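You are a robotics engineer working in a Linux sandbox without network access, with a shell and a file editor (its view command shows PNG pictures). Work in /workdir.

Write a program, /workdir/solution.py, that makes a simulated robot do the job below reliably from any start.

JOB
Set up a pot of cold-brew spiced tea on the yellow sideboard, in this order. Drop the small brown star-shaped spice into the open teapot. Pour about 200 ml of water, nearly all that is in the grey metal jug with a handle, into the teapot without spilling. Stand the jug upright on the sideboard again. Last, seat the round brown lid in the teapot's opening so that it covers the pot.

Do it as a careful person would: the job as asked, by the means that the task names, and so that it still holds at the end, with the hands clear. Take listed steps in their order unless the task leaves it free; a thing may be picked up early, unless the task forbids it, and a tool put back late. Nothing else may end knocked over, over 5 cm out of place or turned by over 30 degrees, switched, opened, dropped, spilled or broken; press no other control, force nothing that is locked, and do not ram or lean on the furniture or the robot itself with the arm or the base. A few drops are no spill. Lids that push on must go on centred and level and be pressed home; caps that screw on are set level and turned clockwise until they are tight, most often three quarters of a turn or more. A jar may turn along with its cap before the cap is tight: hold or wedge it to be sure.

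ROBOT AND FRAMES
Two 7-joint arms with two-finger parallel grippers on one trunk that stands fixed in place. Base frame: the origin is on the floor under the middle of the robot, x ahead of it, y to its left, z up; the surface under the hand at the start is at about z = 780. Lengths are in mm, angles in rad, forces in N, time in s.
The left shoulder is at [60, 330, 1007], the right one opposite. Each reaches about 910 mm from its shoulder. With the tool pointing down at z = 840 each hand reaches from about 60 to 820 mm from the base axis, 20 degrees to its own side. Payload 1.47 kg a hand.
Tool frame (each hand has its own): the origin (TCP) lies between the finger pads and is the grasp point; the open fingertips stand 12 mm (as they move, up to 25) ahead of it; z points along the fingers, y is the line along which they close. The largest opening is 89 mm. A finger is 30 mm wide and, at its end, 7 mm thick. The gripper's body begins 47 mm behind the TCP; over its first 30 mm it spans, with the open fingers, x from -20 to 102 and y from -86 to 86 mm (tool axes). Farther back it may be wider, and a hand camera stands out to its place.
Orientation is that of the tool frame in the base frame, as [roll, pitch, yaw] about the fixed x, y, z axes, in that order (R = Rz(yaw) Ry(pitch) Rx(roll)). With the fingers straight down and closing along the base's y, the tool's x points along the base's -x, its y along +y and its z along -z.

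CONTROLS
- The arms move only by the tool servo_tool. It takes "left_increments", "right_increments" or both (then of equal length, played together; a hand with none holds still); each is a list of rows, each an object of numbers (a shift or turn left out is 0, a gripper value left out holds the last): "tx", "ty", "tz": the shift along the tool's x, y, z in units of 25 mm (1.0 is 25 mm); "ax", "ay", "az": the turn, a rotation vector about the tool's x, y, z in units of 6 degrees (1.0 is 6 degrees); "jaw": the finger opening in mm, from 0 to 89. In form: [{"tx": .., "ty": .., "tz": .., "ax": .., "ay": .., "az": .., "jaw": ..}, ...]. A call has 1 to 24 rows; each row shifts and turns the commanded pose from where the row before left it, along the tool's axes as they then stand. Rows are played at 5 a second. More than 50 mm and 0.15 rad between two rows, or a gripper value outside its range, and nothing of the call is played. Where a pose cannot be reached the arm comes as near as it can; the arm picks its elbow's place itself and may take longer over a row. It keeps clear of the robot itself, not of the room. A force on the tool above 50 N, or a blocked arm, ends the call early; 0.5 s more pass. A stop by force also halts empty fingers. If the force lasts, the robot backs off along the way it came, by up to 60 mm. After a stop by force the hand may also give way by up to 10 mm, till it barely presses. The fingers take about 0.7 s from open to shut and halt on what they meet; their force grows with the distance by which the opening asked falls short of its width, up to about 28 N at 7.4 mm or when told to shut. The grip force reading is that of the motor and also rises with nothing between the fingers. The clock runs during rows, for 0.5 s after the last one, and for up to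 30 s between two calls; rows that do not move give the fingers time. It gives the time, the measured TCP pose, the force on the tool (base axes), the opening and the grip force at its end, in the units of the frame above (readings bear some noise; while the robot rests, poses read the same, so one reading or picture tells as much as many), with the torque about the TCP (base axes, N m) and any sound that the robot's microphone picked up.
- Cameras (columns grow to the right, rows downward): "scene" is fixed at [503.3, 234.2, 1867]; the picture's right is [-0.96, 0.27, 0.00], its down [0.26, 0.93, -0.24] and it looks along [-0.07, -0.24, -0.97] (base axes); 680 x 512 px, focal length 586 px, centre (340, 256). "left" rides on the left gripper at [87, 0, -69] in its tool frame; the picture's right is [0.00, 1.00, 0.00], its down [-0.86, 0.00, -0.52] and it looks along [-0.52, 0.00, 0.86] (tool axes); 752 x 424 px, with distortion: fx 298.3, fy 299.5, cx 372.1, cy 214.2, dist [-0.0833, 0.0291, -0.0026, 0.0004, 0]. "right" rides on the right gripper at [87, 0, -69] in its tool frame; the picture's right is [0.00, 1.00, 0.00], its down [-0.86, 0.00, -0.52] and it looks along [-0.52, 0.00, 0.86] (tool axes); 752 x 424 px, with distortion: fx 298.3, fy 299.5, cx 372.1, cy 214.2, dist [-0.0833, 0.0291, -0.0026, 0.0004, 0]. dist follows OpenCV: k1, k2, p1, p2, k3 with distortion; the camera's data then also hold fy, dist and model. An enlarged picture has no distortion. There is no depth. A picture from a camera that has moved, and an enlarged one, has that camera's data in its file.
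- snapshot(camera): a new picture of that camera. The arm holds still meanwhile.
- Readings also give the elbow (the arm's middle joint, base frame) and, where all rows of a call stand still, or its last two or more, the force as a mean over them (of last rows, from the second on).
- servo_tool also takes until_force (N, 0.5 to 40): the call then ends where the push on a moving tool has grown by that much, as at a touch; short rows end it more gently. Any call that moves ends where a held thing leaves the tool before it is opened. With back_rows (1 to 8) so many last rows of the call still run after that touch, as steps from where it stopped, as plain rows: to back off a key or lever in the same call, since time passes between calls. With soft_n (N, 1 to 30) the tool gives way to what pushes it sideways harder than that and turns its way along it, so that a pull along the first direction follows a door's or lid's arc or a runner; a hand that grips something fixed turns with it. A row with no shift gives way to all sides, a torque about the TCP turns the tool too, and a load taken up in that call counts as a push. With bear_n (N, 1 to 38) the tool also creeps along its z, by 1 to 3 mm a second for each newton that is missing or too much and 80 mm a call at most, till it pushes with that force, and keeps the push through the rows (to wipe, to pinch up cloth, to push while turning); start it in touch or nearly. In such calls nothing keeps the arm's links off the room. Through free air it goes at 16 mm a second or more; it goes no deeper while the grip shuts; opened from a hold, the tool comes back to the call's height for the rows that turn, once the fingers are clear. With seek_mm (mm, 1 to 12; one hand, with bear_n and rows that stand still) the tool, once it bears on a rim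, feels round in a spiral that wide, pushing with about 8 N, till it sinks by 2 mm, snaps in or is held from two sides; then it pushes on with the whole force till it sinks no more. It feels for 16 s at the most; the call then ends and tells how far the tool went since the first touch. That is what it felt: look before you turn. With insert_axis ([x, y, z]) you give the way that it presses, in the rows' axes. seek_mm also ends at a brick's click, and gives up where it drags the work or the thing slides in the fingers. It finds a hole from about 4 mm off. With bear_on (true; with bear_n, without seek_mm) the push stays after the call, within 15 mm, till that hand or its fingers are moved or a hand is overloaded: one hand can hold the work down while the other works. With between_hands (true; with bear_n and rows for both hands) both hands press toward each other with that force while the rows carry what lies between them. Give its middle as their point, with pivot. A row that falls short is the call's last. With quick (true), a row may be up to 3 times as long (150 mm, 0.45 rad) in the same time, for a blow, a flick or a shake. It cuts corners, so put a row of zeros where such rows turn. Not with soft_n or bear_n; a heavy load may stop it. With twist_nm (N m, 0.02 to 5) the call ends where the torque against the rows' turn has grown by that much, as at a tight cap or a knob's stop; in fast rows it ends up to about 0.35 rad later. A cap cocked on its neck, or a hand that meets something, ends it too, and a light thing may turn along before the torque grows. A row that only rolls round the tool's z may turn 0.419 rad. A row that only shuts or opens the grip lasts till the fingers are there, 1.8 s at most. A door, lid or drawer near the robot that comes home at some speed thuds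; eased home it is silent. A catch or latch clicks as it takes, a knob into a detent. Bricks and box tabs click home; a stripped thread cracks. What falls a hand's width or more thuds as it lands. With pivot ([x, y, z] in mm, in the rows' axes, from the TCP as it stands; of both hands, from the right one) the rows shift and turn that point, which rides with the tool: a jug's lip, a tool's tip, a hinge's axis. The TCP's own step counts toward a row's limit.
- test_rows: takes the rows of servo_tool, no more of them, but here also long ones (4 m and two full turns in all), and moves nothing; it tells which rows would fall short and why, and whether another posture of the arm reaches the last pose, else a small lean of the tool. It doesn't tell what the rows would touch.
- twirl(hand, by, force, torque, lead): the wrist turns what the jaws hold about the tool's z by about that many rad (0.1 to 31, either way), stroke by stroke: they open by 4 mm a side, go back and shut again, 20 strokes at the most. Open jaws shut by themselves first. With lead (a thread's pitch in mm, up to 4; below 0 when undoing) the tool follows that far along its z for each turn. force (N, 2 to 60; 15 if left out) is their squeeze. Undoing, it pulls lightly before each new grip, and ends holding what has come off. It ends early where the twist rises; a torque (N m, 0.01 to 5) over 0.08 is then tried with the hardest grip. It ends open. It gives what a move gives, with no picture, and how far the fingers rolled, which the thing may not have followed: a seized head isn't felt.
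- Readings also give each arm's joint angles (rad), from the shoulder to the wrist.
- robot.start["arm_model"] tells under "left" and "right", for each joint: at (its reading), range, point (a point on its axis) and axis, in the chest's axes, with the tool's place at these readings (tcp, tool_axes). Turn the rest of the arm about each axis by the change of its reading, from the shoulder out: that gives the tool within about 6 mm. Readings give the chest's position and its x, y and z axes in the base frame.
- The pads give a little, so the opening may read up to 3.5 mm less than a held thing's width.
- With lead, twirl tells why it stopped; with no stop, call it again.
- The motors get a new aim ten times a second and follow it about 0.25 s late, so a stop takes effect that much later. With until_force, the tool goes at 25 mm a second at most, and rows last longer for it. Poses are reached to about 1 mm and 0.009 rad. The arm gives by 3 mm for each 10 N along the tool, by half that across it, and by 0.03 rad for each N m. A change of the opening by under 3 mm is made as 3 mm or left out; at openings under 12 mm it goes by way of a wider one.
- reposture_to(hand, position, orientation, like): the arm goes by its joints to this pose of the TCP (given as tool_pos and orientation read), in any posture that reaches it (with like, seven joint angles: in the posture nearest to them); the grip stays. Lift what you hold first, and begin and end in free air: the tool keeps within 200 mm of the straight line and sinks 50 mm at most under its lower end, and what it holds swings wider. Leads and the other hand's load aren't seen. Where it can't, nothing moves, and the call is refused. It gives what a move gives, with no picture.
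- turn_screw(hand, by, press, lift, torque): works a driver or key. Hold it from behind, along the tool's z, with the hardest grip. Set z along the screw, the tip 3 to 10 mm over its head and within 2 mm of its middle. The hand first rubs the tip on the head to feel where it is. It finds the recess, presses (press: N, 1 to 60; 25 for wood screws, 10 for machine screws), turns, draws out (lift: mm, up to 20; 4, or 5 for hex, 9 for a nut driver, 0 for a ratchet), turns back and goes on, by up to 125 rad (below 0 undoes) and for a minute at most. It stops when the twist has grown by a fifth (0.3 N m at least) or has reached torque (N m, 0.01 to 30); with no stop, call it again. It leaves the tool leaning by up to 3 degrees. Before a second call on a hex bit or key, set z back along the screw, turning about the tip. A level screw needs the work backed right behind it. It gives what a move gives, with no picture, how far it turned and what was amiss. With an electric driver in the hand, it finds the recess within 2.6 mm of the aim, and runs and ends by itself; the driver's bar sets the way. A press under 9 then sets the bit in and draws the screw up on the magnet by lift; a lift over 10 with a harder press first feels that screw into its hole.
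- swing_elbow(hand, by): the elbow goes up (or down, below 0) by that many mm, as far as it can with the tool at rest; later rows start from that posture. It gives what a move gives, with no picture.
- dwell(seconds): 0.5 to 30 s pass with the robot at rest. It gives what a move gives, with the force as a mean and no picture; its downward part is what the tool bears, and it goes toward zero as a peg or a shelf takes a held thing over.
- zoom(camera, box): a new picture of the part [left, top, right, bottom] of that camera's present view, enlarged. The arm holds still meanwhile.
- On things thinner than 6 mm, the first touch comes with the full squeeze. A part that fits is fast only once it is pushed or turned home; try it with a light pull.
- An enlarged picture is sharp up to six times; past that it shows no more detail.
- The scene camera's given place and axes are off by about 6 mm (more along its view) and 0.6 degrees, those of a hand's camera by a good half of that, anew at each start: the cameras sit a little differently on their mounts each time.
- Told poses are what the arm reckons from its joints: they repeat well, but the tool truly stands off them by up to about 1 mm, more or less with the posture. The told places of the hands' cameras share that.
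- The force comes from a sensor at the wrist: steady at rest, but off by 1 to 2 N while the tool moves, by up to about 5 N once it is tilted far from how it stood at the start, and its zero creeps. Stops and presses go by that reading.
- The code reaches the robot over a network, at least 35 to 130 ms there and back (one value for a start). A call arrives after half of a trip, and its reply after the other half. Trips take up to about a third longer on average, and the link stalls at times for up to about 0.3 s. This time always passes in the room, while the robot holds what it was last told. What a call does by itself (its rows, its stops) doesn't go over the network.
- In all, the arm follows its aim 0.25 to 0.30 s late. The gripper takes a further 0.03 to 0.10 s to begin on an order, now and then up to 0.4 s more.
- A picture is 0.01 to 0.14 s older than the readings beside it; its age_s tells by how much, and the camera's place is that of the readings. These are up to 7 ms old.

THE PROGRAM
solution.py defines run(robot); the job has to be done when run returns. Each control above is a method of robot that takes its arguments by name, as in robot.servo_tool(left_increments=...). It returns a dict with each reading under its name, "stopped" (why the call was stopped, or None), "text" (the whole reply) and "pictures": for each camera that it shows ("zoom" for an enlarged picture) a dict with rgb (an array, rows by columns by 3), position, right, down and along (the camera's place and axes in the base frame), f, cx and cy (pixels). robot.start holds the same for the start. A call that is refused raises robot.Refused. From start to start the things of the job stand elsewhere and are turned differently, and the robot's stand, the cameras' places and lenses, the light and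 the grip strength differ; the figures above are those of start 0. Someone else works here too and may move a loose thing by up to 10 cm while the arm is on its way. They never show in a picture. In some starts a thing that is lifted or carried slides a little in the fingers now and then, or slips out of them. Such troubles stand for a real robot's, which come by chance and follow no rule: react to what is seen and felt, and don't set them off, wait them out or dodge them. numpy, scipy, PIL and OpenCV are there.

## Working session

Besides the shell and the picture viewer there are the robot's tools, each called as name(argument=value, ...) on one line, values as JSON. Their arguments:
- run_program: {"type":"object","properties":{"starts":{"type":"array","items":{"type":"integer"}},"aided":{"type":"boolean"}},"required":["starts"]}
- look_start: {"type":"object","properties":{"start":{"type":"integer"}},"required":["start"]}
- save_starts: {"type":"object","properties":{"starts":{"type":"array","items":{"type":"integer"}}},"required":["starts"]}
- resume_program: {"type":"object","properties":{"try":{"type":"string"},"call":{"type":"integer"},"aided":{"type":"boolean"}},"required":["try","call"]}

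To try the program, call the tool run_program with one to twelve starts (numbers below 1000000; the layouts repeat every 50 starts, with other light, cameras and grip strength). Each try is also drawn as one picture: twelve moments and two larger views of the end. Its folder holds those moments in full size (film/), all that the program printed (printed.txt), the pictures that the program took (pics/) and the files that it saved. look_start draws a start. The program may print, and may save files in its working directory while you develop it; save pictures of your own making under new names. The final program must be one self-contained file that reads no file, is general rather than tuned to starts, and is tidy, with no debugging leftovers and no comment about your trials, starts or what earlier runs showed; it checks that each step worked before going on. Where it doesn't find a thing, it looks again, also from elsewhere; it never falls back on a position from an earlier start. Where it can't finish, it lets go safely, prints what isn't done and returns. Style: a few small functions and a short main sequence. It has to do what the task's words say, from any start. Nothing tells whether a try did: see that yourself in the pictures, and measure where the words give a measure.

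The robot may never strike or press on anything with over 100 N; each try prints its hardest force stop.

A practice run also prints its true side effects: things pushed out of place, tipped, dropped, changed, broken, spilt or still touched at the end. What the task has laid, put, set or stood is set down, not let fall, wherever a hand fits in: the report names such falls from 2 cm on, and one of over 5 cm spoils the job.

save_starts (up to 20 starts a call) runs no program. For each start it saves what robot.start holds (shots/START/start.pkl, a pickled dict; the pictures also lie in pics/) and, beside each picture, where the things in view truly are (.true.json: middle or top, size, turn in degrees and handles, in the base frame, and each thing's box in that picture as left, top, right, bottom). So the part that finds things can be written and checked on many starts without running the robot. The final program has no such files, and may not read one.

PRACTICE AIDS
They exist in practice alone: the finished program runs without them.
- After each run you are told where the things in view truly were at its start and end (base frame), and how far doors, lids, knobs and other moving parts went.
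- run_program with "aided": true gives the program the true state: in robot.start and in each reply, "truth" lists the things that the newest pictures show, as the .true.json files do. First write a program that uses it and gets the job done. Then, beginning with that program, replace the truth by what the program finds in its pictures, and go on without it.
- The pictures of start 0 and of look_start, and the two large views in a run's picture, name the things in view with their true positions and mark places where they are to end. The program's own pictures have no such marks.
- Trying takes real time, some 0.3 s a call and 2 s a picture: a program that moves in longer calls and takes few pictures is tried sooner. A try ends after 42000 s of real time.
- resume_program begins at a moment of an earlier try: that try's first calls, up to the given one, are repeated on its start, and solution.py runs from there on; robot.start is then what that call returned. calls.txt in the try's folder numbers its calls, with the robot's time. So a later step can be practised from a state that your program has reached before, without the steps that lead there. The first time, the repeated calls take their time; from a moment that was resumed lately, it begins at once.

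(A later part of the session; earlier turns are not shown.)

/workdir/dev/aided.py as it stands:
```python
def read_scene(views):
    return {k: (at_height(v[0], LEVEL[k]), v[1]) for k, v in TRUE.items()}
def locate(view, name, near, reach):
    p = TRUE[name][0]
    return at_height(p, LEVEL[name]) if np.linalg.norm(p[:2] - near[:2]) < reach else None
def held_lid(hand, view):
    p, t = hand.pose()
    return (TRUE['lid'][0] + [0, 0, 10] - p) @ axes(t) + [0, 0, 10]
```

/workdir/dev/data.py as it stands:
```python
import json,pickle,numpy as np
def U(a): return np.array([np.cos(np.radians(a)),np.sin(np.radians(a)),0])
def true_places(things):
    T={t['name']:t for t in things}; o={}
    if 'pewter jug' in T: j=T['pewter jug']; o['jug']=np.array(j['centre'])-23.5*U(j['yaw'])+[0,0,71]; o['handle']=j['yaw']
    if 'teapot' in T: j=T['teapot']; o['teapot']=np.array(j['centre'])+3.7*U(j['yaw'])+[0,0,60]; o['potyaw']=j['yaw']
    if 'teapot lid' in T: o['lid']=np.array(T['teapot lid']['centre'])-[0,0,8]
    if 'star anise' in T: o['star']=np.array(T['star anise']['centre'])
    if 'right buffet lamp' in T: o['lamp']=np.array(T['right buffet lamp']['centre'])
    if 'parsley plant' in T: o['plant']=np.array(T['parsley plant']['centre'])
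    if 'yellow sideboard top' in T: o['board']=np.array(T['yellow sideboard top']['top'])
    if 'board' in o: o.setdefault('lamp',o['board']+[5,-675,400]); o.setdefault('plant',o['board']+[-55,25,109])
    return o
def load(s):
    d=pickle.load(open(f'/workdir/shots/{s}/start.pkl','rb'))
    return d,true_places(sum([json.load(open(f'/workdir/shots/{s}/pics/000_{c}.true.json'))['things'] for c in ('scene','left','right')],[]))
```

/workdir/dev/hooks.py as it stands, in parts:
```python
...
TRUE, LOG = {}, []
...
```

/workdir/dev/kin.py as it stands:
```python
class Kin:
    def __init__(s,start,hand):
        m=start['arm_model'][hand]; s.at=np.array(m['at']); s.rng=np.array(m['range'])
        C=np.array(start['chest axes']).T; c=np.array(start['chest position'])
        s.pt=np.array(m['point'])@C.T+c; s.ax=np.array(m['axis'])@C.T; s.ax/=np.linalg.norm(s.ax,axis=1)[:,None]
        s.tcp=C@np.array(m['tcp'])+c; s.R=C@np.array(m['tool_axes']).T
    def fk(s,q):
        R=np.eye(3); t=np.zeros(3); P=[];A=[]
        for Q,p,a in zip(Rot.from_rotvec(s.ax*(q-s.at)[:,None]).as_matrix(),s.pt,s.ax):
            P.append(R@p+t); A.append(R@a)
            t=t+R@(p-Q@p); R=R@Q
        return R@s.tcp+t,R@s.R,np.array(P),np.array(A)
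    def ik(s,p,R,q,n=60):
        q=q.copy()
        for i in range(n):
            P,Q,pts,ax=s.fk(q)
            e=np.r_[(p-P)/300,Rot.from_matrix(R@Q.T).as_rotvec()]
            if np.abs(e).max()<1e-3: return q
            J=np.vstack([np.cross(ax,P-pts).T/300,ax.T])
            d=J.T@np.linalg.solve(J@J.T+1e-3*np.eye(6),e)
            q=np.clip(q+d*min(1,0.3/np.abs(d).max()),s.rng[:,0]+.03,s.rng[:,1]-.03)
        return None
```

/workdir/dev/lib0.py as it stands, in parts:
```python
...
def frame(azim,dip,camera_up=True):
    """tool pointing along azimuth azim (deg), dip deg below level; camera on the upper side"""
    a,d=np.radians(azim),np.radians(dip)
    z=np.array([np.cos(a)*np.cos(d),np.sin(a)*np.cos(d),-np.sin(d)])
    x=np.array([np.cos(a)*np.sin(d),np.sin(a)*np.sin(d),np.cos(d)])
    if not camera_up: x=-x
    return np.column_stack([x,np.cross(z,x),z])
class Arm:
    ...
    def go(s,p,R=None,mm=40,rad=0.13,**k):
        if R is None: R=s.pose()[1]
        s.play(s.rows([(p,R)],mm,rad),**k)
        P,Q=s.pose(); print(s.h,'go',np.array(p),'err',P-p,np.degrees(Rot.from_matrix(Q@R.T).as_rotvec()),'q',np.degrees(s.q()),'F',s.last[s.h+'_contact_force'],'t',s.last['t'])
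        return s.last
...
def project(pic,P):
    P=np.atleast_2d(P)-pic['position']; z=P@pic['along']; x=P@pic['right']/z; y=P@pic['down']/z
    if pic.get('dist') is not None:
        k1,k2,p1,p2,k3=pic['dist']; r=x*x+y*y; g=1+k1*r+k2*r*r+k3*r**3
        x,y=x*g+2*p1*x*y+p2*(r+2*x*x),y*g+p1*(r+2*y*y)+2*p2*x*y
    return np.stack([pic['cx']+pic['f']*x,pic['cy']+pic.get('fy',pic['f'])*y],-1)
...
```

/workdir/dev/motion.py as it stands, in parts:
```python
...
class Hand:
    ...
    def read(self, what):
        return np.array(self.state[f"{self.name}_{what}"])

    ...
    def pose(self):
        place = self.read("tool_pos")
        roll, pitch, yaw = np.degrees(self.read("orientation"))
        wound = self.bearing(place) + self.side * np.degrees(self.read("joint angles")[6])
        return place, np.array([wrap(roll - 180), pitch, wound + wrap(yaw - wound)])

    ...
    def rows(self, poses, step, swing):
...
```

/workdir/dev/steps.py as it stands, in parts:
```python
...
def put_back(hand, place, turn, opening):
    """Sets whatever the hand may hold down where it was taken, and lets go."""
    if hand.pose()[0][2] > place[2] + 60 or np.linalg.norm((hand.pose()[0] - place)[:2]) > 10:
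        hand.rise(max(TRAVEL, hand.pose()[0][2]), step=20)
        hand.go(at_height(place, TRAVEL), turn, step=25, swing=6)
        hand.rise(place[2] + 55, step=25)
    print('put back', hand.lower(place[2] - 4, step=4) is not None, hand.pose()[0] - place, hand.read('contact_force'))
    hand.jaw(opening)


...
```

```bash
cd /workdir && cat >> dev/hooks.py <<'E'

ARMLOG = []
_play2 = Hand.play
def play2(self, rows, **guard):
    s = None
    for first in range(0, len(rows), 24):
        s = _play2(self, rows[first:first + 24], **guard)
        f = sys._getframe(1); chain = []
        while f and len(chain) < 4: chain.append(f.f_code.co_name); f = f.f_back
        ARMLOG.append(dict(t=self.state['t'], hand=self.name, q=self.read('joint angles'), elbow=self.read('elbow'), pose=self.pose(), by=chain))
        pickle.dump(dict(log=ARMLOG, true=TRUE, model={k: self.robot.start[k] for k in ('arm_model', 'chest axes', 'chest position')}), open('arm.pkl', 'wb'))
        if s: break
    return s
Hand.play = play2
E
sed -i 's/hand.lower(place\[2\] - 4, step=4)/hand.lower(place[2] - 16, step=4)/' dev/steps.py
cat dev/motion.py dev/steps.py dev/hooks.py dev/aided.py > solution.py
cat > dev/armview.py <<'E'
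import sys,pickle,numpy as np
from scipy.spatial.transform import Rotation as Rot
exec(open('/workdir/dev/kin.py').read())
np.set_printoptions(precision=0,suppress=True,linewidth=200)
def seg(a,b,n=12): return a+np.linspace(0,1,n)[:,None]*(b-a)
def clear(K,q,lamp):
    p,R,P,A=K.fk(q)
    pts=np.vstack([seg(P[1],P[2]),seg(P[2],P[3]),seg(P[3],P[4]),seg(P[4],P[6]),seg(P[6],p)])
    d=np.linalg.norm(pts[:,:2]-lamp[:2],axis=1); dc=np.linalg.norm(pts[:,:2]-lamp[:2]+[44,0],axis=1)
    chain=np.hypot(dc,np.maximum(0,1200-pts[:,2])); shade=np.hypot(np.maximum(d-135,0),np.maximum(1350-pts[:,2],0))
    return d.min(),chain.min(),shade.min(),P[3]
if __name__=='__main__':
  verbose=sys.argv[1]=='-v'
  for f in sys.argv[1+verbose:]:
    d=pickle.load(open(f+'/arm.pkl','rb')); K=Kin(d['model'],'right'); lamp=d['true']['lamp'][0]; worst=(1e9,)
    for e in d['log']:
        if e['hand']!='right': continue
        c=clear(K,e['q'],lamp)
        if verbose: print(e['t'],e['pose'][0],e['pose'][1],'q',np.degrees(e['q']),'elbow',e['elbow'],'pole/chain/shade',np.array(c[:3]),e['by'][1:])
        if min(c[:3])<worst[0]: worst=(min(c[:3]),np.array(c[:3]),e['t'],e['elbow'],e['by'][1:])
    print(f,lamp,worst[1:])
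E
```

```text
(no output)
```

run_program(starts=[65], aided=true)

```text
start 65: the program ran to its end; ended at 199 s after 111 calls; force stops 0; side effects: buffet lamp right chain was pressed out of turn; picture: runs/028_start65/film.png
truly, at the start (base frame, mm): star anise middle [311.0, -16.0, 784.0], turned 168.0 degrees; teapot middle [587.0, -72.0, 839.0], turned -128.0 degrees; pewter jug middle [298.0, -133.0, 850.0], turned 173.0 degrees; yellow sideboard top top [455.0, 305.0, 780.0], turned -90.0 degrees; teapot lid middle [374.0, 149.0, 800.0], turned -22.0 degrees; right buffet lamp middle [460.0, -370.0, 1180.0], turned 180.0 degrees; parsley plant middle [400.0, 330.0, 889.0], turned -90.0 degrees
truly, at the end (base frame, mm): teapot middle [587.0, -72.0, 839.0], turned -128.0 degrees; pewter jug middle [299.0, -133.0, 850.0], turned 176.0 degrees; yellow sideboard top top [455.0, 305.0, 780.0], turned -90.0 degrees; teapot lid middle [584.0, -74.0, 909.0], turned -22.0 degrees; right buffet lamp middle [461.0, -390.0, 1180.0], turned -163.0 degrees; parsley plant middle [400.0, 330.0, 889.0], turned -90.0 degrees; fruit bowl middle [380.0, 550.0, 816.0], turned -90.0 degrees
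touch -1.495046057519403 (0, 8, np.float64(51.35355000007154)) [ 0.1 -0.6  1.1]
asked 26 29.7 7.8
   [held] star [ 3.7 -0.9 20.9] tilt 28 turn [  0.3 -19.7] w 29.7 t 50.2
   [truth] star [ 536.  -97. 1058.] -> [567. -50. 793.] yaw 140.0 -68.0 tilt 174 t 58.8
heading -9 1 pinch (0, 0, np.float64(195.5)) handle 173.0
   [held] jug [ 19.9 -29.8  46.8] tilt 0 turn [ 0.  -0.1] w 11.2 t 93.9
   [held] jug [ 19.2 -29.8  47.5] tilt 0 turn [-0.1  0.4] w 11.2 t 102.4
   [held] jug [ 19.7 -30.1  47.6] tilt 54 turn [-55.   -0.4] w 11.2 t 108.2
   [held] jug [ 19.7 -29.2  46.9] tilt 59 turn [-60.   -0.1] w 11.2 t 112.2
   [truth] star [567. -50. 793.] -> [567. -49. 814.] yaw -68.0 -69.0 tilt 179 t 125.1
put back True [-0.7  0.3 -0.3] [-0.3 -0.1 -2.9]
POURED 2.12
   [truth] jug [ 667.3  -92.2 1070. ] -> [ 322.4 -134.6  921. ] yaw 71.0 176.0 tilt 0 t 145.4
width 19.6 right (0, 0, np.float64(26.748376628631227))
   [held] lid [-0.8  0.2 40.4] tilt 0 turn [-0.   0.2] w 19.6 t 180.6
   [held] lid [-3.9 -0.5 39.6] tilt 20 turn [ -0.2 -20.1] w 19.6 t 186.3
lid in hand [-0.4 -0.5 40.2] 20
seat 0.20000000000004547 [-0.2  0.3  0.2]
   [truth] lid [ 492. -119. 1033.] -> [584. -74. 899.] yaw -24.0 -22.0 tilt 0 t 195.4
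```

```bash
cd /workdir && python dev/armview.py -v runs/028_start65 | cut -c1-230
```

```text
12.2 [ 262. -311. 1140.] [  0. -31.  20.] q [  4. -78.  -5. 147.   5.  82. -17.] elbow [-215. -355. 1117.] pole/chain/shade [207. 176. 161.] ['go', 'park', 'withdraw']
13.5 [ 250. -329. 1136.] [  0. -35.  -0.] q [ -6. -87.   1. 151.   4.  81.  -5.] elbow [-228. -301. 1077.] pole/chain/shade [214. 183. 186.] ['go', 'park', 'withdraw']
21.2 [ 250. -329. 1137.] [  0. -35.  -0.] q [ -6. -86.   1. 151.   4.  81.  -5.] elbow [-228. -301. 1078.] pole/chain/shade [214. 182. 186.] ['survey', 'run', '<module>']
23.3 [ 371. -150. 1170.] [ -0. -35.  -0.] q [-10. -55.  30. 132.  17.  64.  14.] elbow [-147. -268. 1212.] pole/chain/shade [238. 227. 158.] ['go', 'survey', 'run']
25.5 [ 250. -330. 1136.] [ -0. -35.  -0.] q [ -5. -87.   1. 151.   3.  81.  -4.] elbow [-229. -305. 1076.] pole/chain/shade [214. 182. 187.] ['go', 'park', 'survey']
26.8 [ 250. -330. 1136.] [ -0. -35.   0.] q [ -5. -87.   1. 151.   3.  81.  -4.] elbow [-228. -305. 1076.] pole/chain/shade [214. 182. 187.] ['close_in', 'drop_spice', 'run']
29.5 [ 310.  -16. 1061.] [-0.  8. 51.] q [  9. -11.  38. 109.   6.  87.  -5.] elbow [  40. -300. 1303.] pole/chain/shade [356. 324. 224.] ['go', 'close_in', 'drop_spice']
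30.8 [311. -16. 956.] [ 0.  8. 52.] q [ 10.  -7.  39. 124.   5.  70.  -5.] elbow [  56. -297. 1303.] pole/chain/shade [350. 317. 237.] ['go', 'close_in', 'drop_spice']
32.2 [312. -16. 876.] [-0.  8. 51.] q [ 11.   0.  41. 131.  -0.  56.   0.] elbow [  93. -289. 1300.] pole/chain/shade [337. 303. 233.] ['go', 'close_in', 'drop_spice']
33.3 [310. -16. 876.] [-0.  8. 51.] q [ 11.  -0.  41. 132.   0.  56.   0.] elbow [  91. -289. 1300.] pole/chain/shade [339. 304. 234.] ['go', 'close_in', 'drop_spice']
36.3 [311. -16. 819.] [-0.  8. 51.] q [ 12.   8.  39. 135.  -7.  47.   6.] elbow [ 133. -280. 1291.] pole/chain/shade [320. 284. 212.] ['drop_spice', 'run', '<module>']
38.4 [310. -16. 805.] [-0.  8. 51.] q [ 13.  11.  39. 135. -10.  45.   7.] elbow [ 145. -277. 1287.] pole/chain/shade [314. 277. 203.] ['drop_spice', 'run', '<module>']
39.3 [311. -16. 807.] [-0.  8. 51.] q [ 13.  10.  39. 135.  -9.  45.   7.] elbow [ 143. -278. 1288.] pole/chain/shade [315. 278. 205.] ['go', 'rise', 'drop_spice']
40.4 [311. -16. 807.] [-0.  8. 51.] q [ 13.  10.  39. 135.  -9.  45.   8.] elbow [ 143. -278. 1288.] pole/chain/shade [315. 278. 205.] ['<genexpr>', 'drop_spice', 'run']
41.9 [311. -16. 807.] [-0.  8. 51.] q [ 13.  10.  39. 135.  -9.  45.   8.] elbow [ 143. -278. 1288.] pole/chain/shade [315. 278. 205.] ['<genexpr>', 'drop_spice', 'run']
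42.9 [311. -16. 807.] [-0.  8. 51.] q [ 13.  10.  39. 135.  -9.  45.   8.] elbow [ 143. -278. 1288.] pole/chain/shade [315. 278. 205.] ['<genexpr>', 'drop_spice', 'run']
43.8 [311. -16. 807.] [-0.  8. 51.] q [ 13.  10.  39. 135.  -9.  45.   8.] elbow [ 143. -278. 1288.] pole/chain/shade [315. 278. 205.] ['<genexpr>', 'drop_spice', 'run']
44.9 [311. -16. 807.] [-0.  8. 51.] q [ 13.  10.  39. 135.  -9.  45.   8.] elbow [ 143. -278. 1288.] pole/chain/shade [315. 278. 205.] ['<genexpr>', 'drop_spice', 'run']
47.9 [ 312.  -17. 1060.] [-0.  8. 51.] q [ 11. -11.  36. 109.   6.  87.  -5.] elbow [  41. -302. 1303.] pole/chain/shade [353. 321. 222.] ['go', 'rise', 'drop_spice']
50.2 [ 527. -102. 1076.] [  0. -20.  26.] q [  1.  -8.  24. 114.   5.  54.  -4.] elbow [  66. -309. 1304.] pole/chain/shade [216. 198. 104.] ['go', 'sight_teapot', 'drop_spice']
52.2 [577. -78. 969.] [ -0. -20.  26.] q [  2.   8.  25. 115.  -6.  38.   4.] elbow [ 147. -305. 1291.] pole/chain/shade [204. 184. 144.] ['go', 'drop_spice', 'run']
55.1 [578. -78. 918.] [ -0. -20.  26.] q [  3.  12.  23. 119.  -9.  31.   6.] elbow [ 167. -303. 1283.] pole/chain/shade [199. 178. 154.] ['drop_spice', 'run', '<module>']
56.2 [578. -78. 918.] [ -0. -20.  26.] q [  3.  12.  23. 119.  -9.  31.   6.] elbow [ 167. -303. 1283.] pole/chain/shade [199. 178. 154.] ['drop_spice', 'run', '<module>']
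57.3 [578. -78. 969.] [ -0. -20.  26.] q [  2.   8.  25. 115.  -6.  38.   4.] elbow [ 147. -305. 1291.] pole/chain/shade [204. 183. 144.] ['go', 'rise', 'drop_spice']
58.8 [ 548.  -93. 1050.] [ -0. -32.  26.] q [  2.  -9.  23. 125.   7.  32.  -5.] elbow [  59. -309. 1304.] pole/chain/shade [218. 201. 146.] ['go', 'drop_spice', 'run']
61.6 [ 250. -330. 1137.] [  0. -35.   0.] q [ -5. -86.   1. 151.   4.  81.  -4.] elbow [-228. -305. 1078.] pole/chain/shade [214. 182. 185.] ['go', 'park', 'withdraw']
67.9 [ 250. -330. 1138.] [  0. -35.   0.] q [ -5. -86.   1. 150.   4.  81.  -4.] elbow [-227. -305. 1080.] pole/chain/shade [214. 181. 185.] ['survey', 'run', '<module>']
70.6 [ 370. -151. 1171.] [  0. -35.   0.] q [-10. -55.  30. 133.  17.  64.  13.] elbow [-148. -268. 1211.] pole/chain/shade [237. 226. 157.] ['go', 'survey', 'run']
73.5 [ 250. -328. 1138.] [ -0. -35.  -0.] q [ -5. -86.   1. 151.   4.  81.  -4.] elbow [-228. -303. 1078.] pole/chain/shade [214. 181. 185.] ['go', 'park', 'survey']
75.2 [ 250. -328. 1138.] [ -0. -35.  -0.] q [ -5. -86.   1. 151.   4.  81.  -4.] elbow [-228. -303. 1078.] pole/chain/shade [214. 181. 185.] ['close_in', 'pour_water', 'run']
80.7 [ 300. -140. 1073.] [ -0.  -6. 162.] q [  66.  -34.  -23.  127.   -7.   87. -114.] elbow [  27. -452. 1277.] pole/chain/shade [250. 219. 118.] ['go', 'close_in', 'pour_water']
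82.4 [ 310. -100. 1060.] [ -0.   0. 196.] q [  74.  -30.  -24.  127.  -12.   81. -141.] elbow [  52. -439. 1284.] pole/chain/shade [281. 246. 153.] ['go', 'close_in', 'pour_water']
83.3 [ 312. -100. 1048.] [ -0.   0. 196.] q [  74.  -30.  -25.  129.  -12.   79. -141.] elbow [  52. -439. 1284.] pole/chain/shade [279. 244. 155.] ['go', 'close_in', 'pour_water']
85.1 [ 311. -100.  967.] [  0.  -0. 196.] q [  74.  -29.  -28.  141.  -14.   66. -140.] elbow [  57. -433. 1286.] pole/chain/shade [280. 245. 188.] ['go', 'close_in', 'pour_water']
86.2 [ 312. -100.  969.] [ -0.  -0. 196.] q [  74.  -29.  -28.  140.  -14.   66. -140.] elbow [  57. -433. 1286.] pole/chain/shade [279. 244. 187.] ['go', 'close_in', 'pour_water']
89.7 [ 311. -100.  897.] [ -0.  -0. 196.] q [  74.  -23.  -31.  149.  -15.   52. -141.] elbow [  66. -407. 1294.] pole/chain/shade [282. 249. 215.] ['pour_water', 'run', '<module>']
91.0 [ 311. -100.  898.] [ -0.  -0. 196.] q [  74.  -23.  -31.  149.  -14.   52. -142.] elbow [  66. -408. 1294.] pole/chain/shade [281. 248. 215.] ['pour_water', 'run', '<module>']
92.2 [ 311. -100.  918.] [ -0.  -0. 196.] q [  74.  -25.  -30.  147.  -14.   56. -141.] elbow [  62. -418. 1291.] pole/chain/shade [280. 246. 209.] ['go', 'rise', 'pour_water']
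96.9 [ 312. -100. 1060.] [ -0.  -0. 196.] q [  75.  -30.  -25.  127.  -12.   81. -140.] elbow [  54. -440. 1284.] pole/chain/shade [279. 244. 151.] ['go', 'rise', 'pour_water']
102.4 [ 461.  -24. 1054.] [-0.  0. 81.] q [ 59.   6. -23.  97.   2.  78. -45.] elbow [ 117. -275. 1294.] pole/chain/shade [280. 254. 154.] ['go', 'sight_teapot', 'pour_water']
108.2 [ 638.  -84. 1057.] [-55.  -0.  81.] q [ 56.   6. -28. 113. -66.  30.  -1.] elbow [ 124. -280. 1293.] pole/chain/shade [233. 212. 154.] ['tip', 'pour_water', 'run']
109.6 [ 647.  -85. 1048.] [-60.   0.  81.] q [ 62.   9. -36. 114. -76.  28.   9.] elbow [ 127. -268. 1290.] pole/chain/shade [234. 215. 162.] ['tip', 'pour_water', 'run']
118.0 [607. -79. 994.] [-92.   0.  81.] q [  72.   17.  -33.  128. -122.   62.   64.] elbow [ 127. -219. 1275.] pole/chain/shade [307. 287. 236.] ['tip', 'pour_water', 'run']
122.5 [ 646.  -85. 1048.] [-60.   0.  81.] q [ 60.   8. -34. 114. -78.  29.  10.] elbow [ 128. -270. 1291.] pole/chain/shade [234. 215. 162.] ['tip', 'pour_water', 'run']
130.3 [ 455.  -54. 1058.] [-0.  0. 81.] q [ 57.   1. -23. 102.   0.  78. -46.] elbow [ 104. -298. 1300.] pole/chain/shade [263. 238. 136.] ['tip', 'pour_water', 'run']
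131.2 [ 456.  -54. 1060.] [ 0. -0. 81.] q [ 57.   1. -23. 101.   1.  78. -46.] elbow [ 105. -297. 1299.] pole/chain/shade [262. 237. 135.] ['go', 'rise', 'put_back']
136.1 [ 310.  -99. 1060.] [  0.  -0. 195.] q [  76.  -30.  -26.  127.  -13.   82. -140.] elbow [  56. -440. 1284.] pole/chain/shade [279. 244. 151.] ['go', 'put_back', 'pour_water']
137.8 [311. -99. 953.] [  0.  -0. 195.] q [  74.  -28.  -29.  142.  -14.   63. -140.] elbow [  59. -429. 1288.] pole/chain/shade [280. 245. 195.] ['go', 'rise', 'put_back']
141.8 [311. -99. 898.] [ -0.  -0. 195.] q [  76.  -23.  -32.  148.  -15.   53. -140.] elbow [  69. -410. 1294.] pole/chain/shade [281. 247. 214.] ['put_back', 'pour_water', 'run']
142.9 [311. -99. 898.] [ -0.  -0. 195.] q [  76.  -23.  -32.  148.  -15.   53. -140.] elbow [  69. -410. 1294.] pole/chain/shade [281. 247. 214.] ['put_back', 'pour_water', 'run']
145.4 [ 310.  -99. 1059.] [  0.  -0. 195.] q [  75.  -30.  -25.  127.  -12.   81. -140.] elbow [  54. -439. 1284.] pole/chain/shade [280. 245. 152.] ['go', 'rise', 'pour_water']
151.1 [ 261. -290. 1124.] [ -0. -29.  34.] q [ 11. -77.  -7. 148.   5.  82. -25.] elbow [-207. -388. 1125.] pole/chain/shade [214. 189. 160.] ['go', 'park', 'withdraw']
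152.8 [ 250. -329. 1136.] [  0. -35.  -0.] q [ -6. -87.   1. 151.   4.  81.  -5.] elbow [-228. -301. 1077.] pole/chain/shade [213. 182. 186.] ['go', 'park', 'withdraw']
159.2 [ 250. -330. 1137.] [  0. -35.   0.] q [ -6. -87.   1. 151.   4.  81.  -5.] elbow [-228. -301. 1077.] pole/chain/shade [213. 182. 186.] ['survey', 'run', '<module>']
161.8 [ 370. -150. 1170.] [ -0. -35.  -0.] q [-10. -55.  30. 132.  17.  64.  14.] elbow [-147. -269. 1212.] pole/chain/shade [238. 227. 158.] ['go', 'survey', 'run']
164.7 [ 252. -330. 1138.] [ -0. -35.   0.] q [ -5. -86.   1. 151.   3.  81.  -4.] elbow [-227. -305. 1080.] pole/chain/shade [212. 181. 184.] ['go', 'park', 'survey']
166.0 [ 252. -330. 1138.] [ -0. -35.   0.] q [ -5. -86.   1. 151.   3.  80.  -4.] elbow [-228. -304. 1078.] pole/chain/shade [213. 181. 185.] ['close_in', 'seat_lid', 'run']
169.6 [ 373.  149. 1059.] [ 0.  0. 27.] q [ 13.  32.  64.  75. -28.  89.  47.] elbow [ 220. -243. 1242.] pole/chain/shade [259. 218. 157.] ['go', 'close_in', 'seat_lid']
171.5 [374. 150. 980.] [ 0. -0. 27.] q [  9.  34.  64.  88. -31.  77.  49.] elbow [ 233. -254. 1237.] pole/chain/shade [248. 205. 151.] ['go', 'close_in', 'seat_lid']
173.1 [374. 148. 900.] [-0.  0. 27.] q [ 10.  38.  60.  96. -36.  67.  53.] elbow [ 251. -251. 1221.] pole/chain/shade [233. 191. 149.] ['go', 'close_in', 'seat_lid']
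174.2 [374. 150. 900.] [ 0.  0. 27.] q [ 10.  39.  60.  96. -36.  68.  52.] elbow [ 252. -250. 1220.] pole/chain/shade [232. 190. 149.] ['go', 'close_in', 'seat_lid']
177.7 [374. 149. 831.] [ 0.  0. 27.] q [ 13.  43.  55.  99. -40.  60.  55.] elbow [ 268. -240. 1200.] pole/chain/shade [221. 181. 155.] ['seat_lid', 'run', '<module>']
179.0 [374. 149. 830.] [ 0.  0. 27.] q [ 13.  43.  55.  99. -40.  60.  55.] elbow [ 268. -240. 1200.] pole/chain/shade [221. 181. 155.] ['seat_lid', 'run', '<module>']
180.6 [375. 150. 855.] [-0.  0. 27.] q [ 11.  42.  57.  98. -39.  63.  54.] elbow [ 263. -245. 1207.] pole/chain/shade [223. 182. 152.] ['go', 'rise', 'seat_lid']
183.3 [ 374.  148. 1059.] [ 0.  0. 27.] q [ 14.  32.  63.  75. -28.  89.  47.] elbow [ 219. -243. 1243.] pole/chain/shade [261. 219. 157.] ['go', 'rise', 'seat_lid']
186.3 [ 483. -124. 1072.] [ -0. -20.  26.] q [-81.  38. 123. 121. -41.  65.  30.] elbow [ 128. -477. 1256.] pole/chain/shade [169. 137.  79.] ['go', 'sight_teapot', 'seat_lid']
188.4 [586. -75. 999.] [ 0. -0. 26.] q [-20.  38.  67.  81. -35.  83.  21.] elbow [ 262. -352. 1224.] pole/chain/shade [139. 112. 115.] ['go', 'seat_lid', 'run']
189.3 [585. -75. 964.] [-0. -0. 26.] q [-21.  39.  66.  87. -36.  78.  22.] elbow [ 265. -358. 1221.] pole/chain/shade [136. 107. 132.] ['go', 'rise', 'seat_lid']
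191.9 [585. -74. 939.] [ 0. -0. 26.] q [-22.  41.  66.  89. -38.  75.  23.] elbow [ 271. -362. 1215.] pole/chain/shade [131. 102. 141.] ['seat_lid', 'run', '<module>']
193.0 [585. -74. 939.] [ 0. -0. 26.] q [-22.  41.  66.  89. -38.  75.  23.] elbow [ 271. -362. 1215.] pole/chain/shade [131. 102. 141.] ['seat_lid', 'run', '<module>']
193.9 [585. -75. 979.] [ 0. -0. 26.] q [-21.  39.  66.  85. -35.  80.  21.] elbow [ 263. -356. 1223.] pole/chain/shade [137. 109. 126.] ['go', 'rise', 'seat_lid']
195.4 [ 519. -107. 1042.] [ -0. -20.  26.] q [-77.  26. 113. 119. -33.  55.  24.] elbow [ 132. -427. 1279.] pole/chain/shade [171. 142.  99.] ['go', 'seat_lid', 'run']
199.1 [ 251. -331. 1137.] [  0. -35.   0.] q [-123.   89.  174.  147.  -35.   98.   43.] elbow [ -94. -578. 1062.] pole/chain/shade [213. 181. 185.] ['go', 'park', 'withdraw']
runs/028_start65 [ 460. -370.  790.] (array([169., 137.,  79.]), 186.3, array([ 128., -477., 1256.]), ['go', 'sight_teapot', 'seat_lid'])
```

```bash
cd /workdir && cp solution.py /tmp/sol_keep.py && cat dev/lib0.py > solution.py && cat >> solution.py <<'E'
def run(robot):
    L=Arm(robot,'left'); Rr=Arm(robot,'right')
    Rr.go([250,-330,1137],frame(0,55))
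    L.go([300,150,1250],frame(-70,30))
    L.go([300,150,1250],frame(-70,-28))
    pic=robot.snapshot(camera='left')['pictures']['left']
    pickle.dump(pic,open('lamp.pkl','wb'))
E
```

```text
(no output)
```

run_program(starts=[15], aided=true)

```text
start 15: the program ran to its end; ended at 13 s after 5 calls; force stops 0; side effects: none; picture: runs/029_start15/film.png
truly, at the start (base frame, mm): star anise middle [311.0, -16.0, 784.0], turned 168.0 degrees; teapot middle [587.0, -72.0, 839.0], turned -128.0 degrees; pewter jug middle [298.0, -133.0, 850.0], turned 173.0 degrees; yellow sideboard top top [455.0, 305.0, 780.0], turned -90.0 degrees; teapot lid middle [374.0, 149.0, 800.0], turned -22.0 degrees; right buffet lamp middle [460.0, -370.0, 1180.0], turned 180.0 degrees; parsley plant middle [400.0, 330.0, 889.0], turned -90.0 degrees
truly, at the end (base frame, mm): star anise middle [311.0, -16.0, 784.0], turned 168.0 degrees; teapot middle [587.0, -72.0, 839.0], turned -128.0 degrees; pewter jug middle [298.0, -133.0, 850.0], turned 173.0 degrees; yellow sideboard top top [455.0, 305.0, 780.0], turned -90.0 degrees; teapot lid middle [374.0, 149.0, 800.0], turned -22.0 degrees; right buffet lamp pull chain middle [416.0, -370.0, 1247.0], slid to -0.0 (shut 0.0, open 18.0); right buffet lamp middle [460.0, -370.0, 1180.0], turned 180.0 degrees
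truly, parts that move: right buffet lamp pull chain slides from 0 (shut) to 18 (open) mm: -0 at the start, -0 to -0 on the way, -0 at the end
right go [ 250 -330 1137] err [-0.2  0.2 -0.6] [ 0.1 -0.1  0.1] q [-10.9 -86.8   1.7 150.9   7.9  81.3  -9.1] F [-0.2, 0.2, 0.7] t 6.4
left go [ 300  150 1250] err [ 0.3  0.6 -0.5] [-0.   0.2  0.1] q [ 29.3 -62.4 -11.6 139.4  36.1  62.9 -55. ] F [0.0, 0.5, 0.3] t 10.6
left go [ 300  150 1250] err [-0.3 -0.2  0.4] [ 0.1 -0.1  0.1] q [  60.9  -89.1  -31.5  166.7  109.    23.1 -135.7] F [0.1, 0.8, 1.1] t 12.8
```

```bash
cd /workdir && cp /tmp/sol_keep.py solution.py && python - <<'E'
import sys; sys.path.insert(0,'dev')
from lib0 import *
pic=pickle.load(open('runs/029_start15/lamp.pkl','rb')); c=[460,-370]
v=np.array([c[0],c[1],0])-pic['position']; v[2]=0; v/=np.linalg.norm(v); r=np.array([v[1],-v[0],0])
half=400;z0=900;z1=1650;k=1.3
U,Z=np.meshgrid(np.arange(-half,half,1/k),np.arange(z1,z0,-1/k))
P=np.array([c[0],c[1],0])+U[...,None]*r+Z[...,None]*np.array([0,0,1])
uv=project(pic,P.reshape(-1,3)).reshape(*U.shape,2).astype(np.float32)-0.5
im=cv2.remap(pic['rgb'],uv[...,0],uv[...,1],cv2.INTER_LINEAR)
for u in range(-half,half,50): x=int((u+half)*k); cv2.line(im,(x,0),(x,im.shape[0]),(0,255,255),1); cv2.putText(im,str(u),(x,12),0,0.4,(255,255,255))
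for z in range(z0,z1,50): y=int((z1-z)*k); cv2.line(im,(0,y),(im.shape[1],y),(0,255,255),1); cv2.putText(im,str(z),(0,y),0,0.4,(255,255,255))
Image.fromarray(im).save('/tmp/a.png'); print(pic['position'])
E
```

```text
[ 265.   245.6 1294.8]
```

View /tmp/a.png

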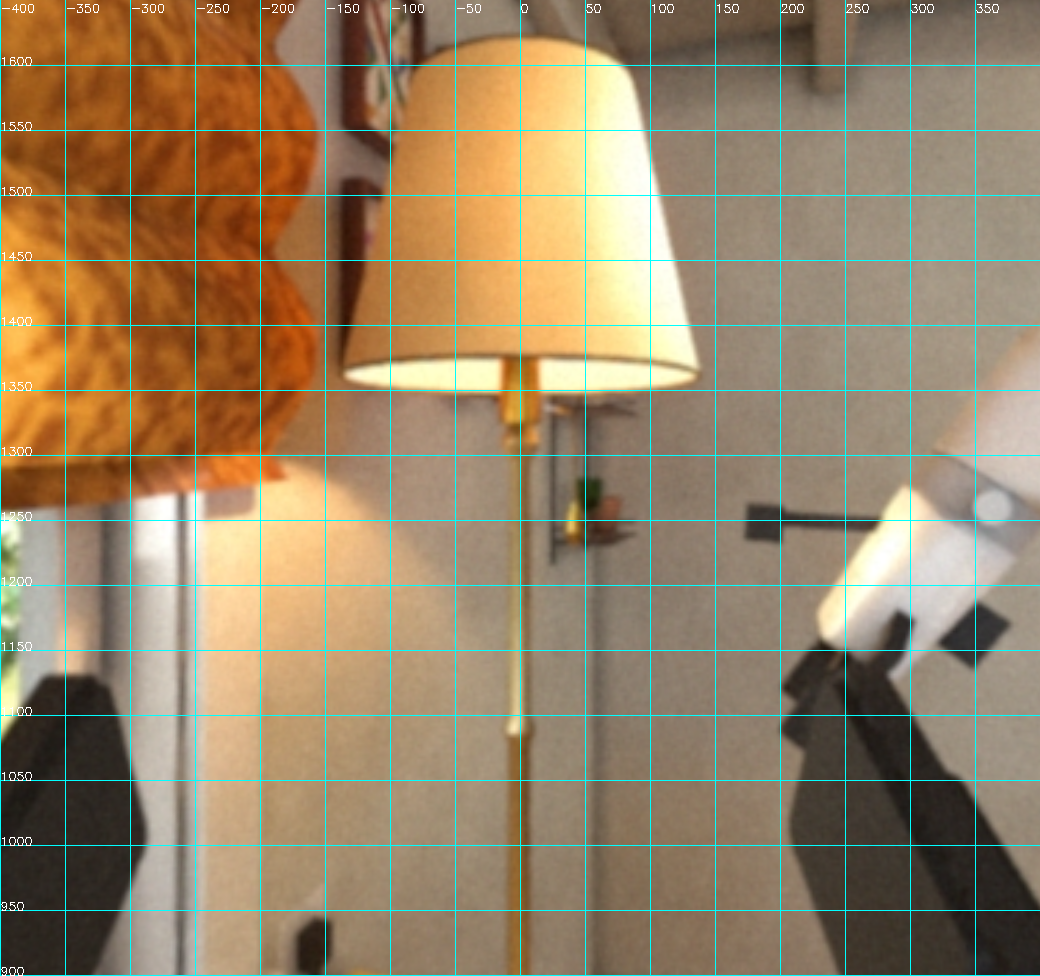

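```bash
cd /workdir && python - <<'E'
s=open('dev/hooks.py').read()
s=s.replace("""    for first in range(0, len(rows), 24):
        s = _play2(self, rows[first:first + 24], **guard)""","""    n = SPLIT if self.name == 'right' and not guard and not (len(rows) == 24 and abs(self.pose()[1][0]) > 50) else 24
    for first in range(0, len(rows), n):
        s = _play2(self, rows[first:first + n], **guard)""").replace("ARMLOG = []","ARMLOG = []; SPLIT = 4")
open('dev/hooks.py','w').write(s)
s=open('dev/armview.py').read()
a=s.index('def clear'); b=s.index("if __name__")
s=s[:a]+'''def body(K,q):
    p,R,P,A=K.fk(q); E=P[4]+A[4]*((P[3]-P[4])@A[4]); W=P[6]+A[6]*((P[5]-P[6])@A[6])
    parts=[(P[1],P[2],58),(P[2],P[3],58),(P[3],E,50),(E,P[4],45),(P[4],W,45),(W,p-90*R[:,2],45),(p+R@[87,-30,-85],p+R@[87,30,-85],24),(p+R@[0,-60,-60],p+R@[0,60,-60],22)]
    return np.vstack([seg(a,b) for a,b,r in parts]),np.repeat([r for a,b,r in parts],12),np.repeat(['upper','elbow','knee','fore','wrist','flange','camera','jaws'],12)
def clear(K,q,lamp):
    pts,r,nm=body(K,q)
    d=np.linalg.norm(pts[:,:2]-lamp[:2],axis=1); dc=np.linalg.norm(pts[:,:2]-lamp[:2]+[44,0],axis=1)
    chain=np.hypot(dc,np.maximum(0,1232-pts[:,2]))-r-5; shade=np.hypot(np.maximum(d-135,0),np.maximum(1362-pts[:,2],0))-r; d=d-r-8
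    return d.min(),chain.min(),shade.min(),[str(nm[a.argmin()]) for a in (d,chain,shade)]
'''+s[b:]
s=s.replace("np.array(c[:3]),e['by'][1:])","np.array(c[:3]),c[3],e['by'][1:3])").replace("e['t'],e['elbow'],e['by'][1:])","c[3],e['t'],e['pose'][0],e['pose'][1],e['elbow'],e['by'][1:3])")
open('dev/armview.py','w').write(s)
E
cat dev/motion.py dev/steps.py dev/hooks.py dev/aided.py > solution.py
python dev/armview.py -v runs/028_start65 | tail -12| cut -c1-230
python - <<'E'
import sys; sys.path.insert(0,'/workdir/dev')
from data import *
np.set_printoptions(precision=0,suppress=True)
for s in range(30):
    d,t=load(s); L=t['lamp'][:2]
    print(s,'lamp',L,*[f"{k} {t[k][:2]} {np.linalg.norm(t[k][:2]-L):.0f}" for k in ('jug','teapot','star','lid')],'handle',t['handle'])
E
```

```text
179.0 [374. 149. 830.] [ 0.  0. 27.] q [ 13.  43.  55.  99. -40.  60.  55.] elbow [ 268. -240. 1200.] pole/chain/shade [148. 119.  82.] ['knee', 'upper', 'knee'] ['seat_lid', 'run']
180.6 [375. 150. 855.] [-0.  0. 27.] q [ 11.  42.  57.  98. -39.  63.  54.] elbow [ 263. -245. 1207.] pole/chain/shade [146. 120.  73.] ['knee', 'upper', 'knee'] ['go', 'rise']
183.3 [ 374.  148. 1059.] [ 0.  0. 27.] q [ 14.  32.  63.  75. -28.  89.  47.] elbow [ 219. -243. 1243.] pole/chain/shade [178. 144.  63.] ['knee', 'knee', 'knee'] ['go', 'rise']
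186.3 [ 483. -124. 1072.] [ -0. -20.  26.] q [-81.  38. 123. 121. -41.  65.  30.] elbow [ 128. -477. 1256.] pole/chain/shade [109.  77.  31.] ['fore', 'fore', 'fore'] ['go', 'sight_teapot']
188.4 [586. -75. 999.] [ 0. -0. 26.] q [-20.  38.  67.  81. -35.  83.  21.] elbow [ 262. -352. 1224.] pole/chain/shade [58. 29. 29.] ['fore', 'fore', 'knee'] ['go', 'seat_lid']
189.3 [585. -75. 964.] [-0. -0. 26.] q [-21.  39.  66.  87. -36.  78.  22.] elbow [ 265. -358. 1221.] pole/chain/shade [54. 25. 32.] ['fore', 'fore', 'knee'] ['go', 'rise']
191.9 [585. -74. 939.] [ 0. -0. 26.] q [-22.  41.  66.  89. -38.  75.  23.] elbow [ 271. -362. 1215.] pole/chain/shade [48. 19. 38.] ['fore', 'fore', 'knee'] ['seat_lid', 'run']
193.0 [585. -74. 939.] [ 0. -0. 26.] q [-22.  41.  66.  89. -38.  75.  23.] elbow [ 271. -362. 1215.] pole/chain/shade [48. 19. 38.] ['fore', 'fore', 'knee'] ['seat_lid', 'run']
193.9 [585. -75. 979.] [ 0. -0. 26.] q [-21.  39.  66.  85. -35.  80.  21.] elbow [ 263. -356. 1223.] pole/chain/shade [56. 27. 30.] ['fore', 'fore', 'knee'] ['go', 'rise']
195.4 [ 519. -107. 1042.] [ -0. -20.  26.] q [-77.  26. 113. 119. -33.  55.  24.] elbow [ 132. -427. 1279.] pole/chain/shade [111.  83.  35.] ['fore', 'fore', 'fore'] ['go', 'seat_lid']
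199.1 [ 251. -331. 1137.] [  0. -35.   0.] q [-123.   89.  174.  147.  -35.   98.   43.] elbow [ -94. -578. 1062.] pole/chain/shade [155. 114.  93.] ['camera', 'camera', 'camera'] ['go', 'park']
runs/028_start65 [ 460. -370.  790.] (array([48., 19., 38.]), ['fore', 'fore', 'knee'], 191.9, array([585., -74., 939.]), array([ 0., -0., 26.]), array([ 271., -362., 1215.]), ['seat_lid', 'run'])
0 lamp [ 510. -370.] jug [344. -60.] 352 teapot [618.  19.] 404 star [ 292. -200.] 276 lid [385. 136.] 521 handle -85.0
1 lamp [ 560. -320.] jug [ 419. -117.] 247 teapot [666.  68.] 403 star [373.  99.] 459 lid [336. 225.] 589 handle 174.0
2 lamp [ 510. -370.] jug [ 379. -160.] 247 teapot [590.  93.] 470 star [517. -95.] 275 lid [289. 238.] 647 handle 177.0
3 lamp [ 510. -320.] jug [472. -77.] 246 teapot [510.  70.] 390 star [355. -88.] 279 lid [425. 242.] 568 handle 7.0
4 lamp [ 510. -420.] jug [ 411. -181.] 259 teapot [510. -30.] 390 star [312.  20.] 482 lid [538. 103.] 524 handle 12.0
5 lamp [ 510. -370.] jug [ 339. -118.] 304 teapot [419.  33.] 413 star [ 439. -138.] 243 lid [318. 301.] 698 handle -173.0
6 lamp [ 510. -420.] jug [ 332. -177.] 301 teapot [ 593. -138.] 294 star [510.  22.] 442 lid [372. 140.] 577 handle -2.0
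7 lamp [ 510. -320.] jug [ 400. -158.] 196 teapot [579.  37.] 363 star [306. -23.] 360 lid [413. 220.] 549 handle -90.0
8 lamp [ 510. -370.] jug [ 288. -278.] 240 teapot [602. 100.] 479 star [ 493. -118.] 253 lid [389. -33.] 358 handle 80.0
9 lamp [ 560. -320.] jug [ 450. -158.] 196 teapot [564.  45.] 365 star [ 363. -162.] 253 lid [352. 106.] 474 handle -90.0
10 lamp [ 460. -420.] jug [ 235. -262.] 276 teapot [571. -81.] 357 star [255. 126.] 583 lid [374. 142.] 569 handle -84.0
11 lamp [ 510. -370.] jug [ 400. -208.] 196 teapot [500.  69.] 439 star [326. -30.] 387 lid [293. 102.] 519 handle -90.0
12 lamp [ 560. -420.] jug [ 516. -196.] 228 teapot [627.  35.] 460 star [ 339. -101.] 388 lid [337. 142.] 605 handle 8.0
13 lamp [ 560. -420.] jug [ 586. -161.] 260 teapot [524.  68.] 489 star [370.  14.] 474 lid [371. 146.] 597 handle 177.0
14 lamp [ 510. -320.] jug [488. -76.] 245 teapot [510.  70.] 390 star [297. 235.] 594 lid [553. 235.] 557 handle -98.0
15 lamp [ 460. -370.] jug [ 321. -136.] 272 teapot [585. -75.] 320 star [311. -16.] 384 lid [374. 149.] 526 handle 173.0
16 lamp [ 560. -370.] jug [ 527. -158.] 214 teapot [649.  32.] 412 star [447. 179.] 561 lid [348. 283.] 687 handle 169.0
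17 lamp [ 460. -420.] jug [ 267. -115.] 361 teapot [496. -78.] 344 star [394. 182.] 606 lid [246. 118.] 579 handle -82.0
18 lamp [ 510. -320.] jug [323. -44.] 334 teapot [577.  44.] 370 star [455. 259.] 582 lid [360. 169.] 511 handle 5.0
19 lamp [ 510. -370.] jug [ 294. -217.] 265 teapot [553. 118.] 490 star [478. -83.] 289 lid [304.  78.] 493 handle -88.0
20 lamp [ 510. -420.] jug [ 514. -195.] 225 teapot [576.  34.] 458 star [361. -28.] 419 lid [353.  59.] 504 handle 5.0
21 lamp [ 460. -320.] jug [335. -88.] 264 teapot [568.  87.] 421 star [288.  33.] 393 lid [391. 103.] 429 handle -157.0
22 lamp [ 510. -370.] jug [ 434. -164.] 220 teapot [569.  95.] 469 star [334.  97.] 499 lid [310. 205.] 609 handle 19.0
23 lamp [ 560. -420.] jug [ 459. -208.] 235 teapot [609.  99.] 521 star [340. -38.] 441 lid [357. 174.] 628 handle -179.0
24 lamp [ 510. -370.] jug [334. -76.] 342 teapot [571.  23.] 398 star [378. 225.] 609 lid [312. 333.] 730 handle 146.0
25 lamp [ 460. -420.] jug [ 240. -242.] 283 teapot [513.   9.] 432 star [263.  44.] 504 lid [238. 206.] 664 handle -100.0
26 lamp [ 510. -420.] jug [ 325. -148.] 329 teapot [642.   9.] 449 star [338. -53.] 405 lid [460. 129.] 551 handle -174.0
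27 lamp [ 510. -320.] jug [411.  77.] 409 teapot [624.  -0.] 340 star [457. -44.] 281 lid [309. 214.] 571 handle -179.0
28 lamp [ 510. -320.] jug [ 514. -112.] 208 teapot [594. 111.] 439 star [303. -90.] 309 lid [320. 213.] 566 handle 168.0
29 lamp [ 460. -370.] jug [ 322. -162.] 250 teapot [559.  30.] 412 star [394. 222.] 596 lid [313.  12.] 409 handle 34.0
```

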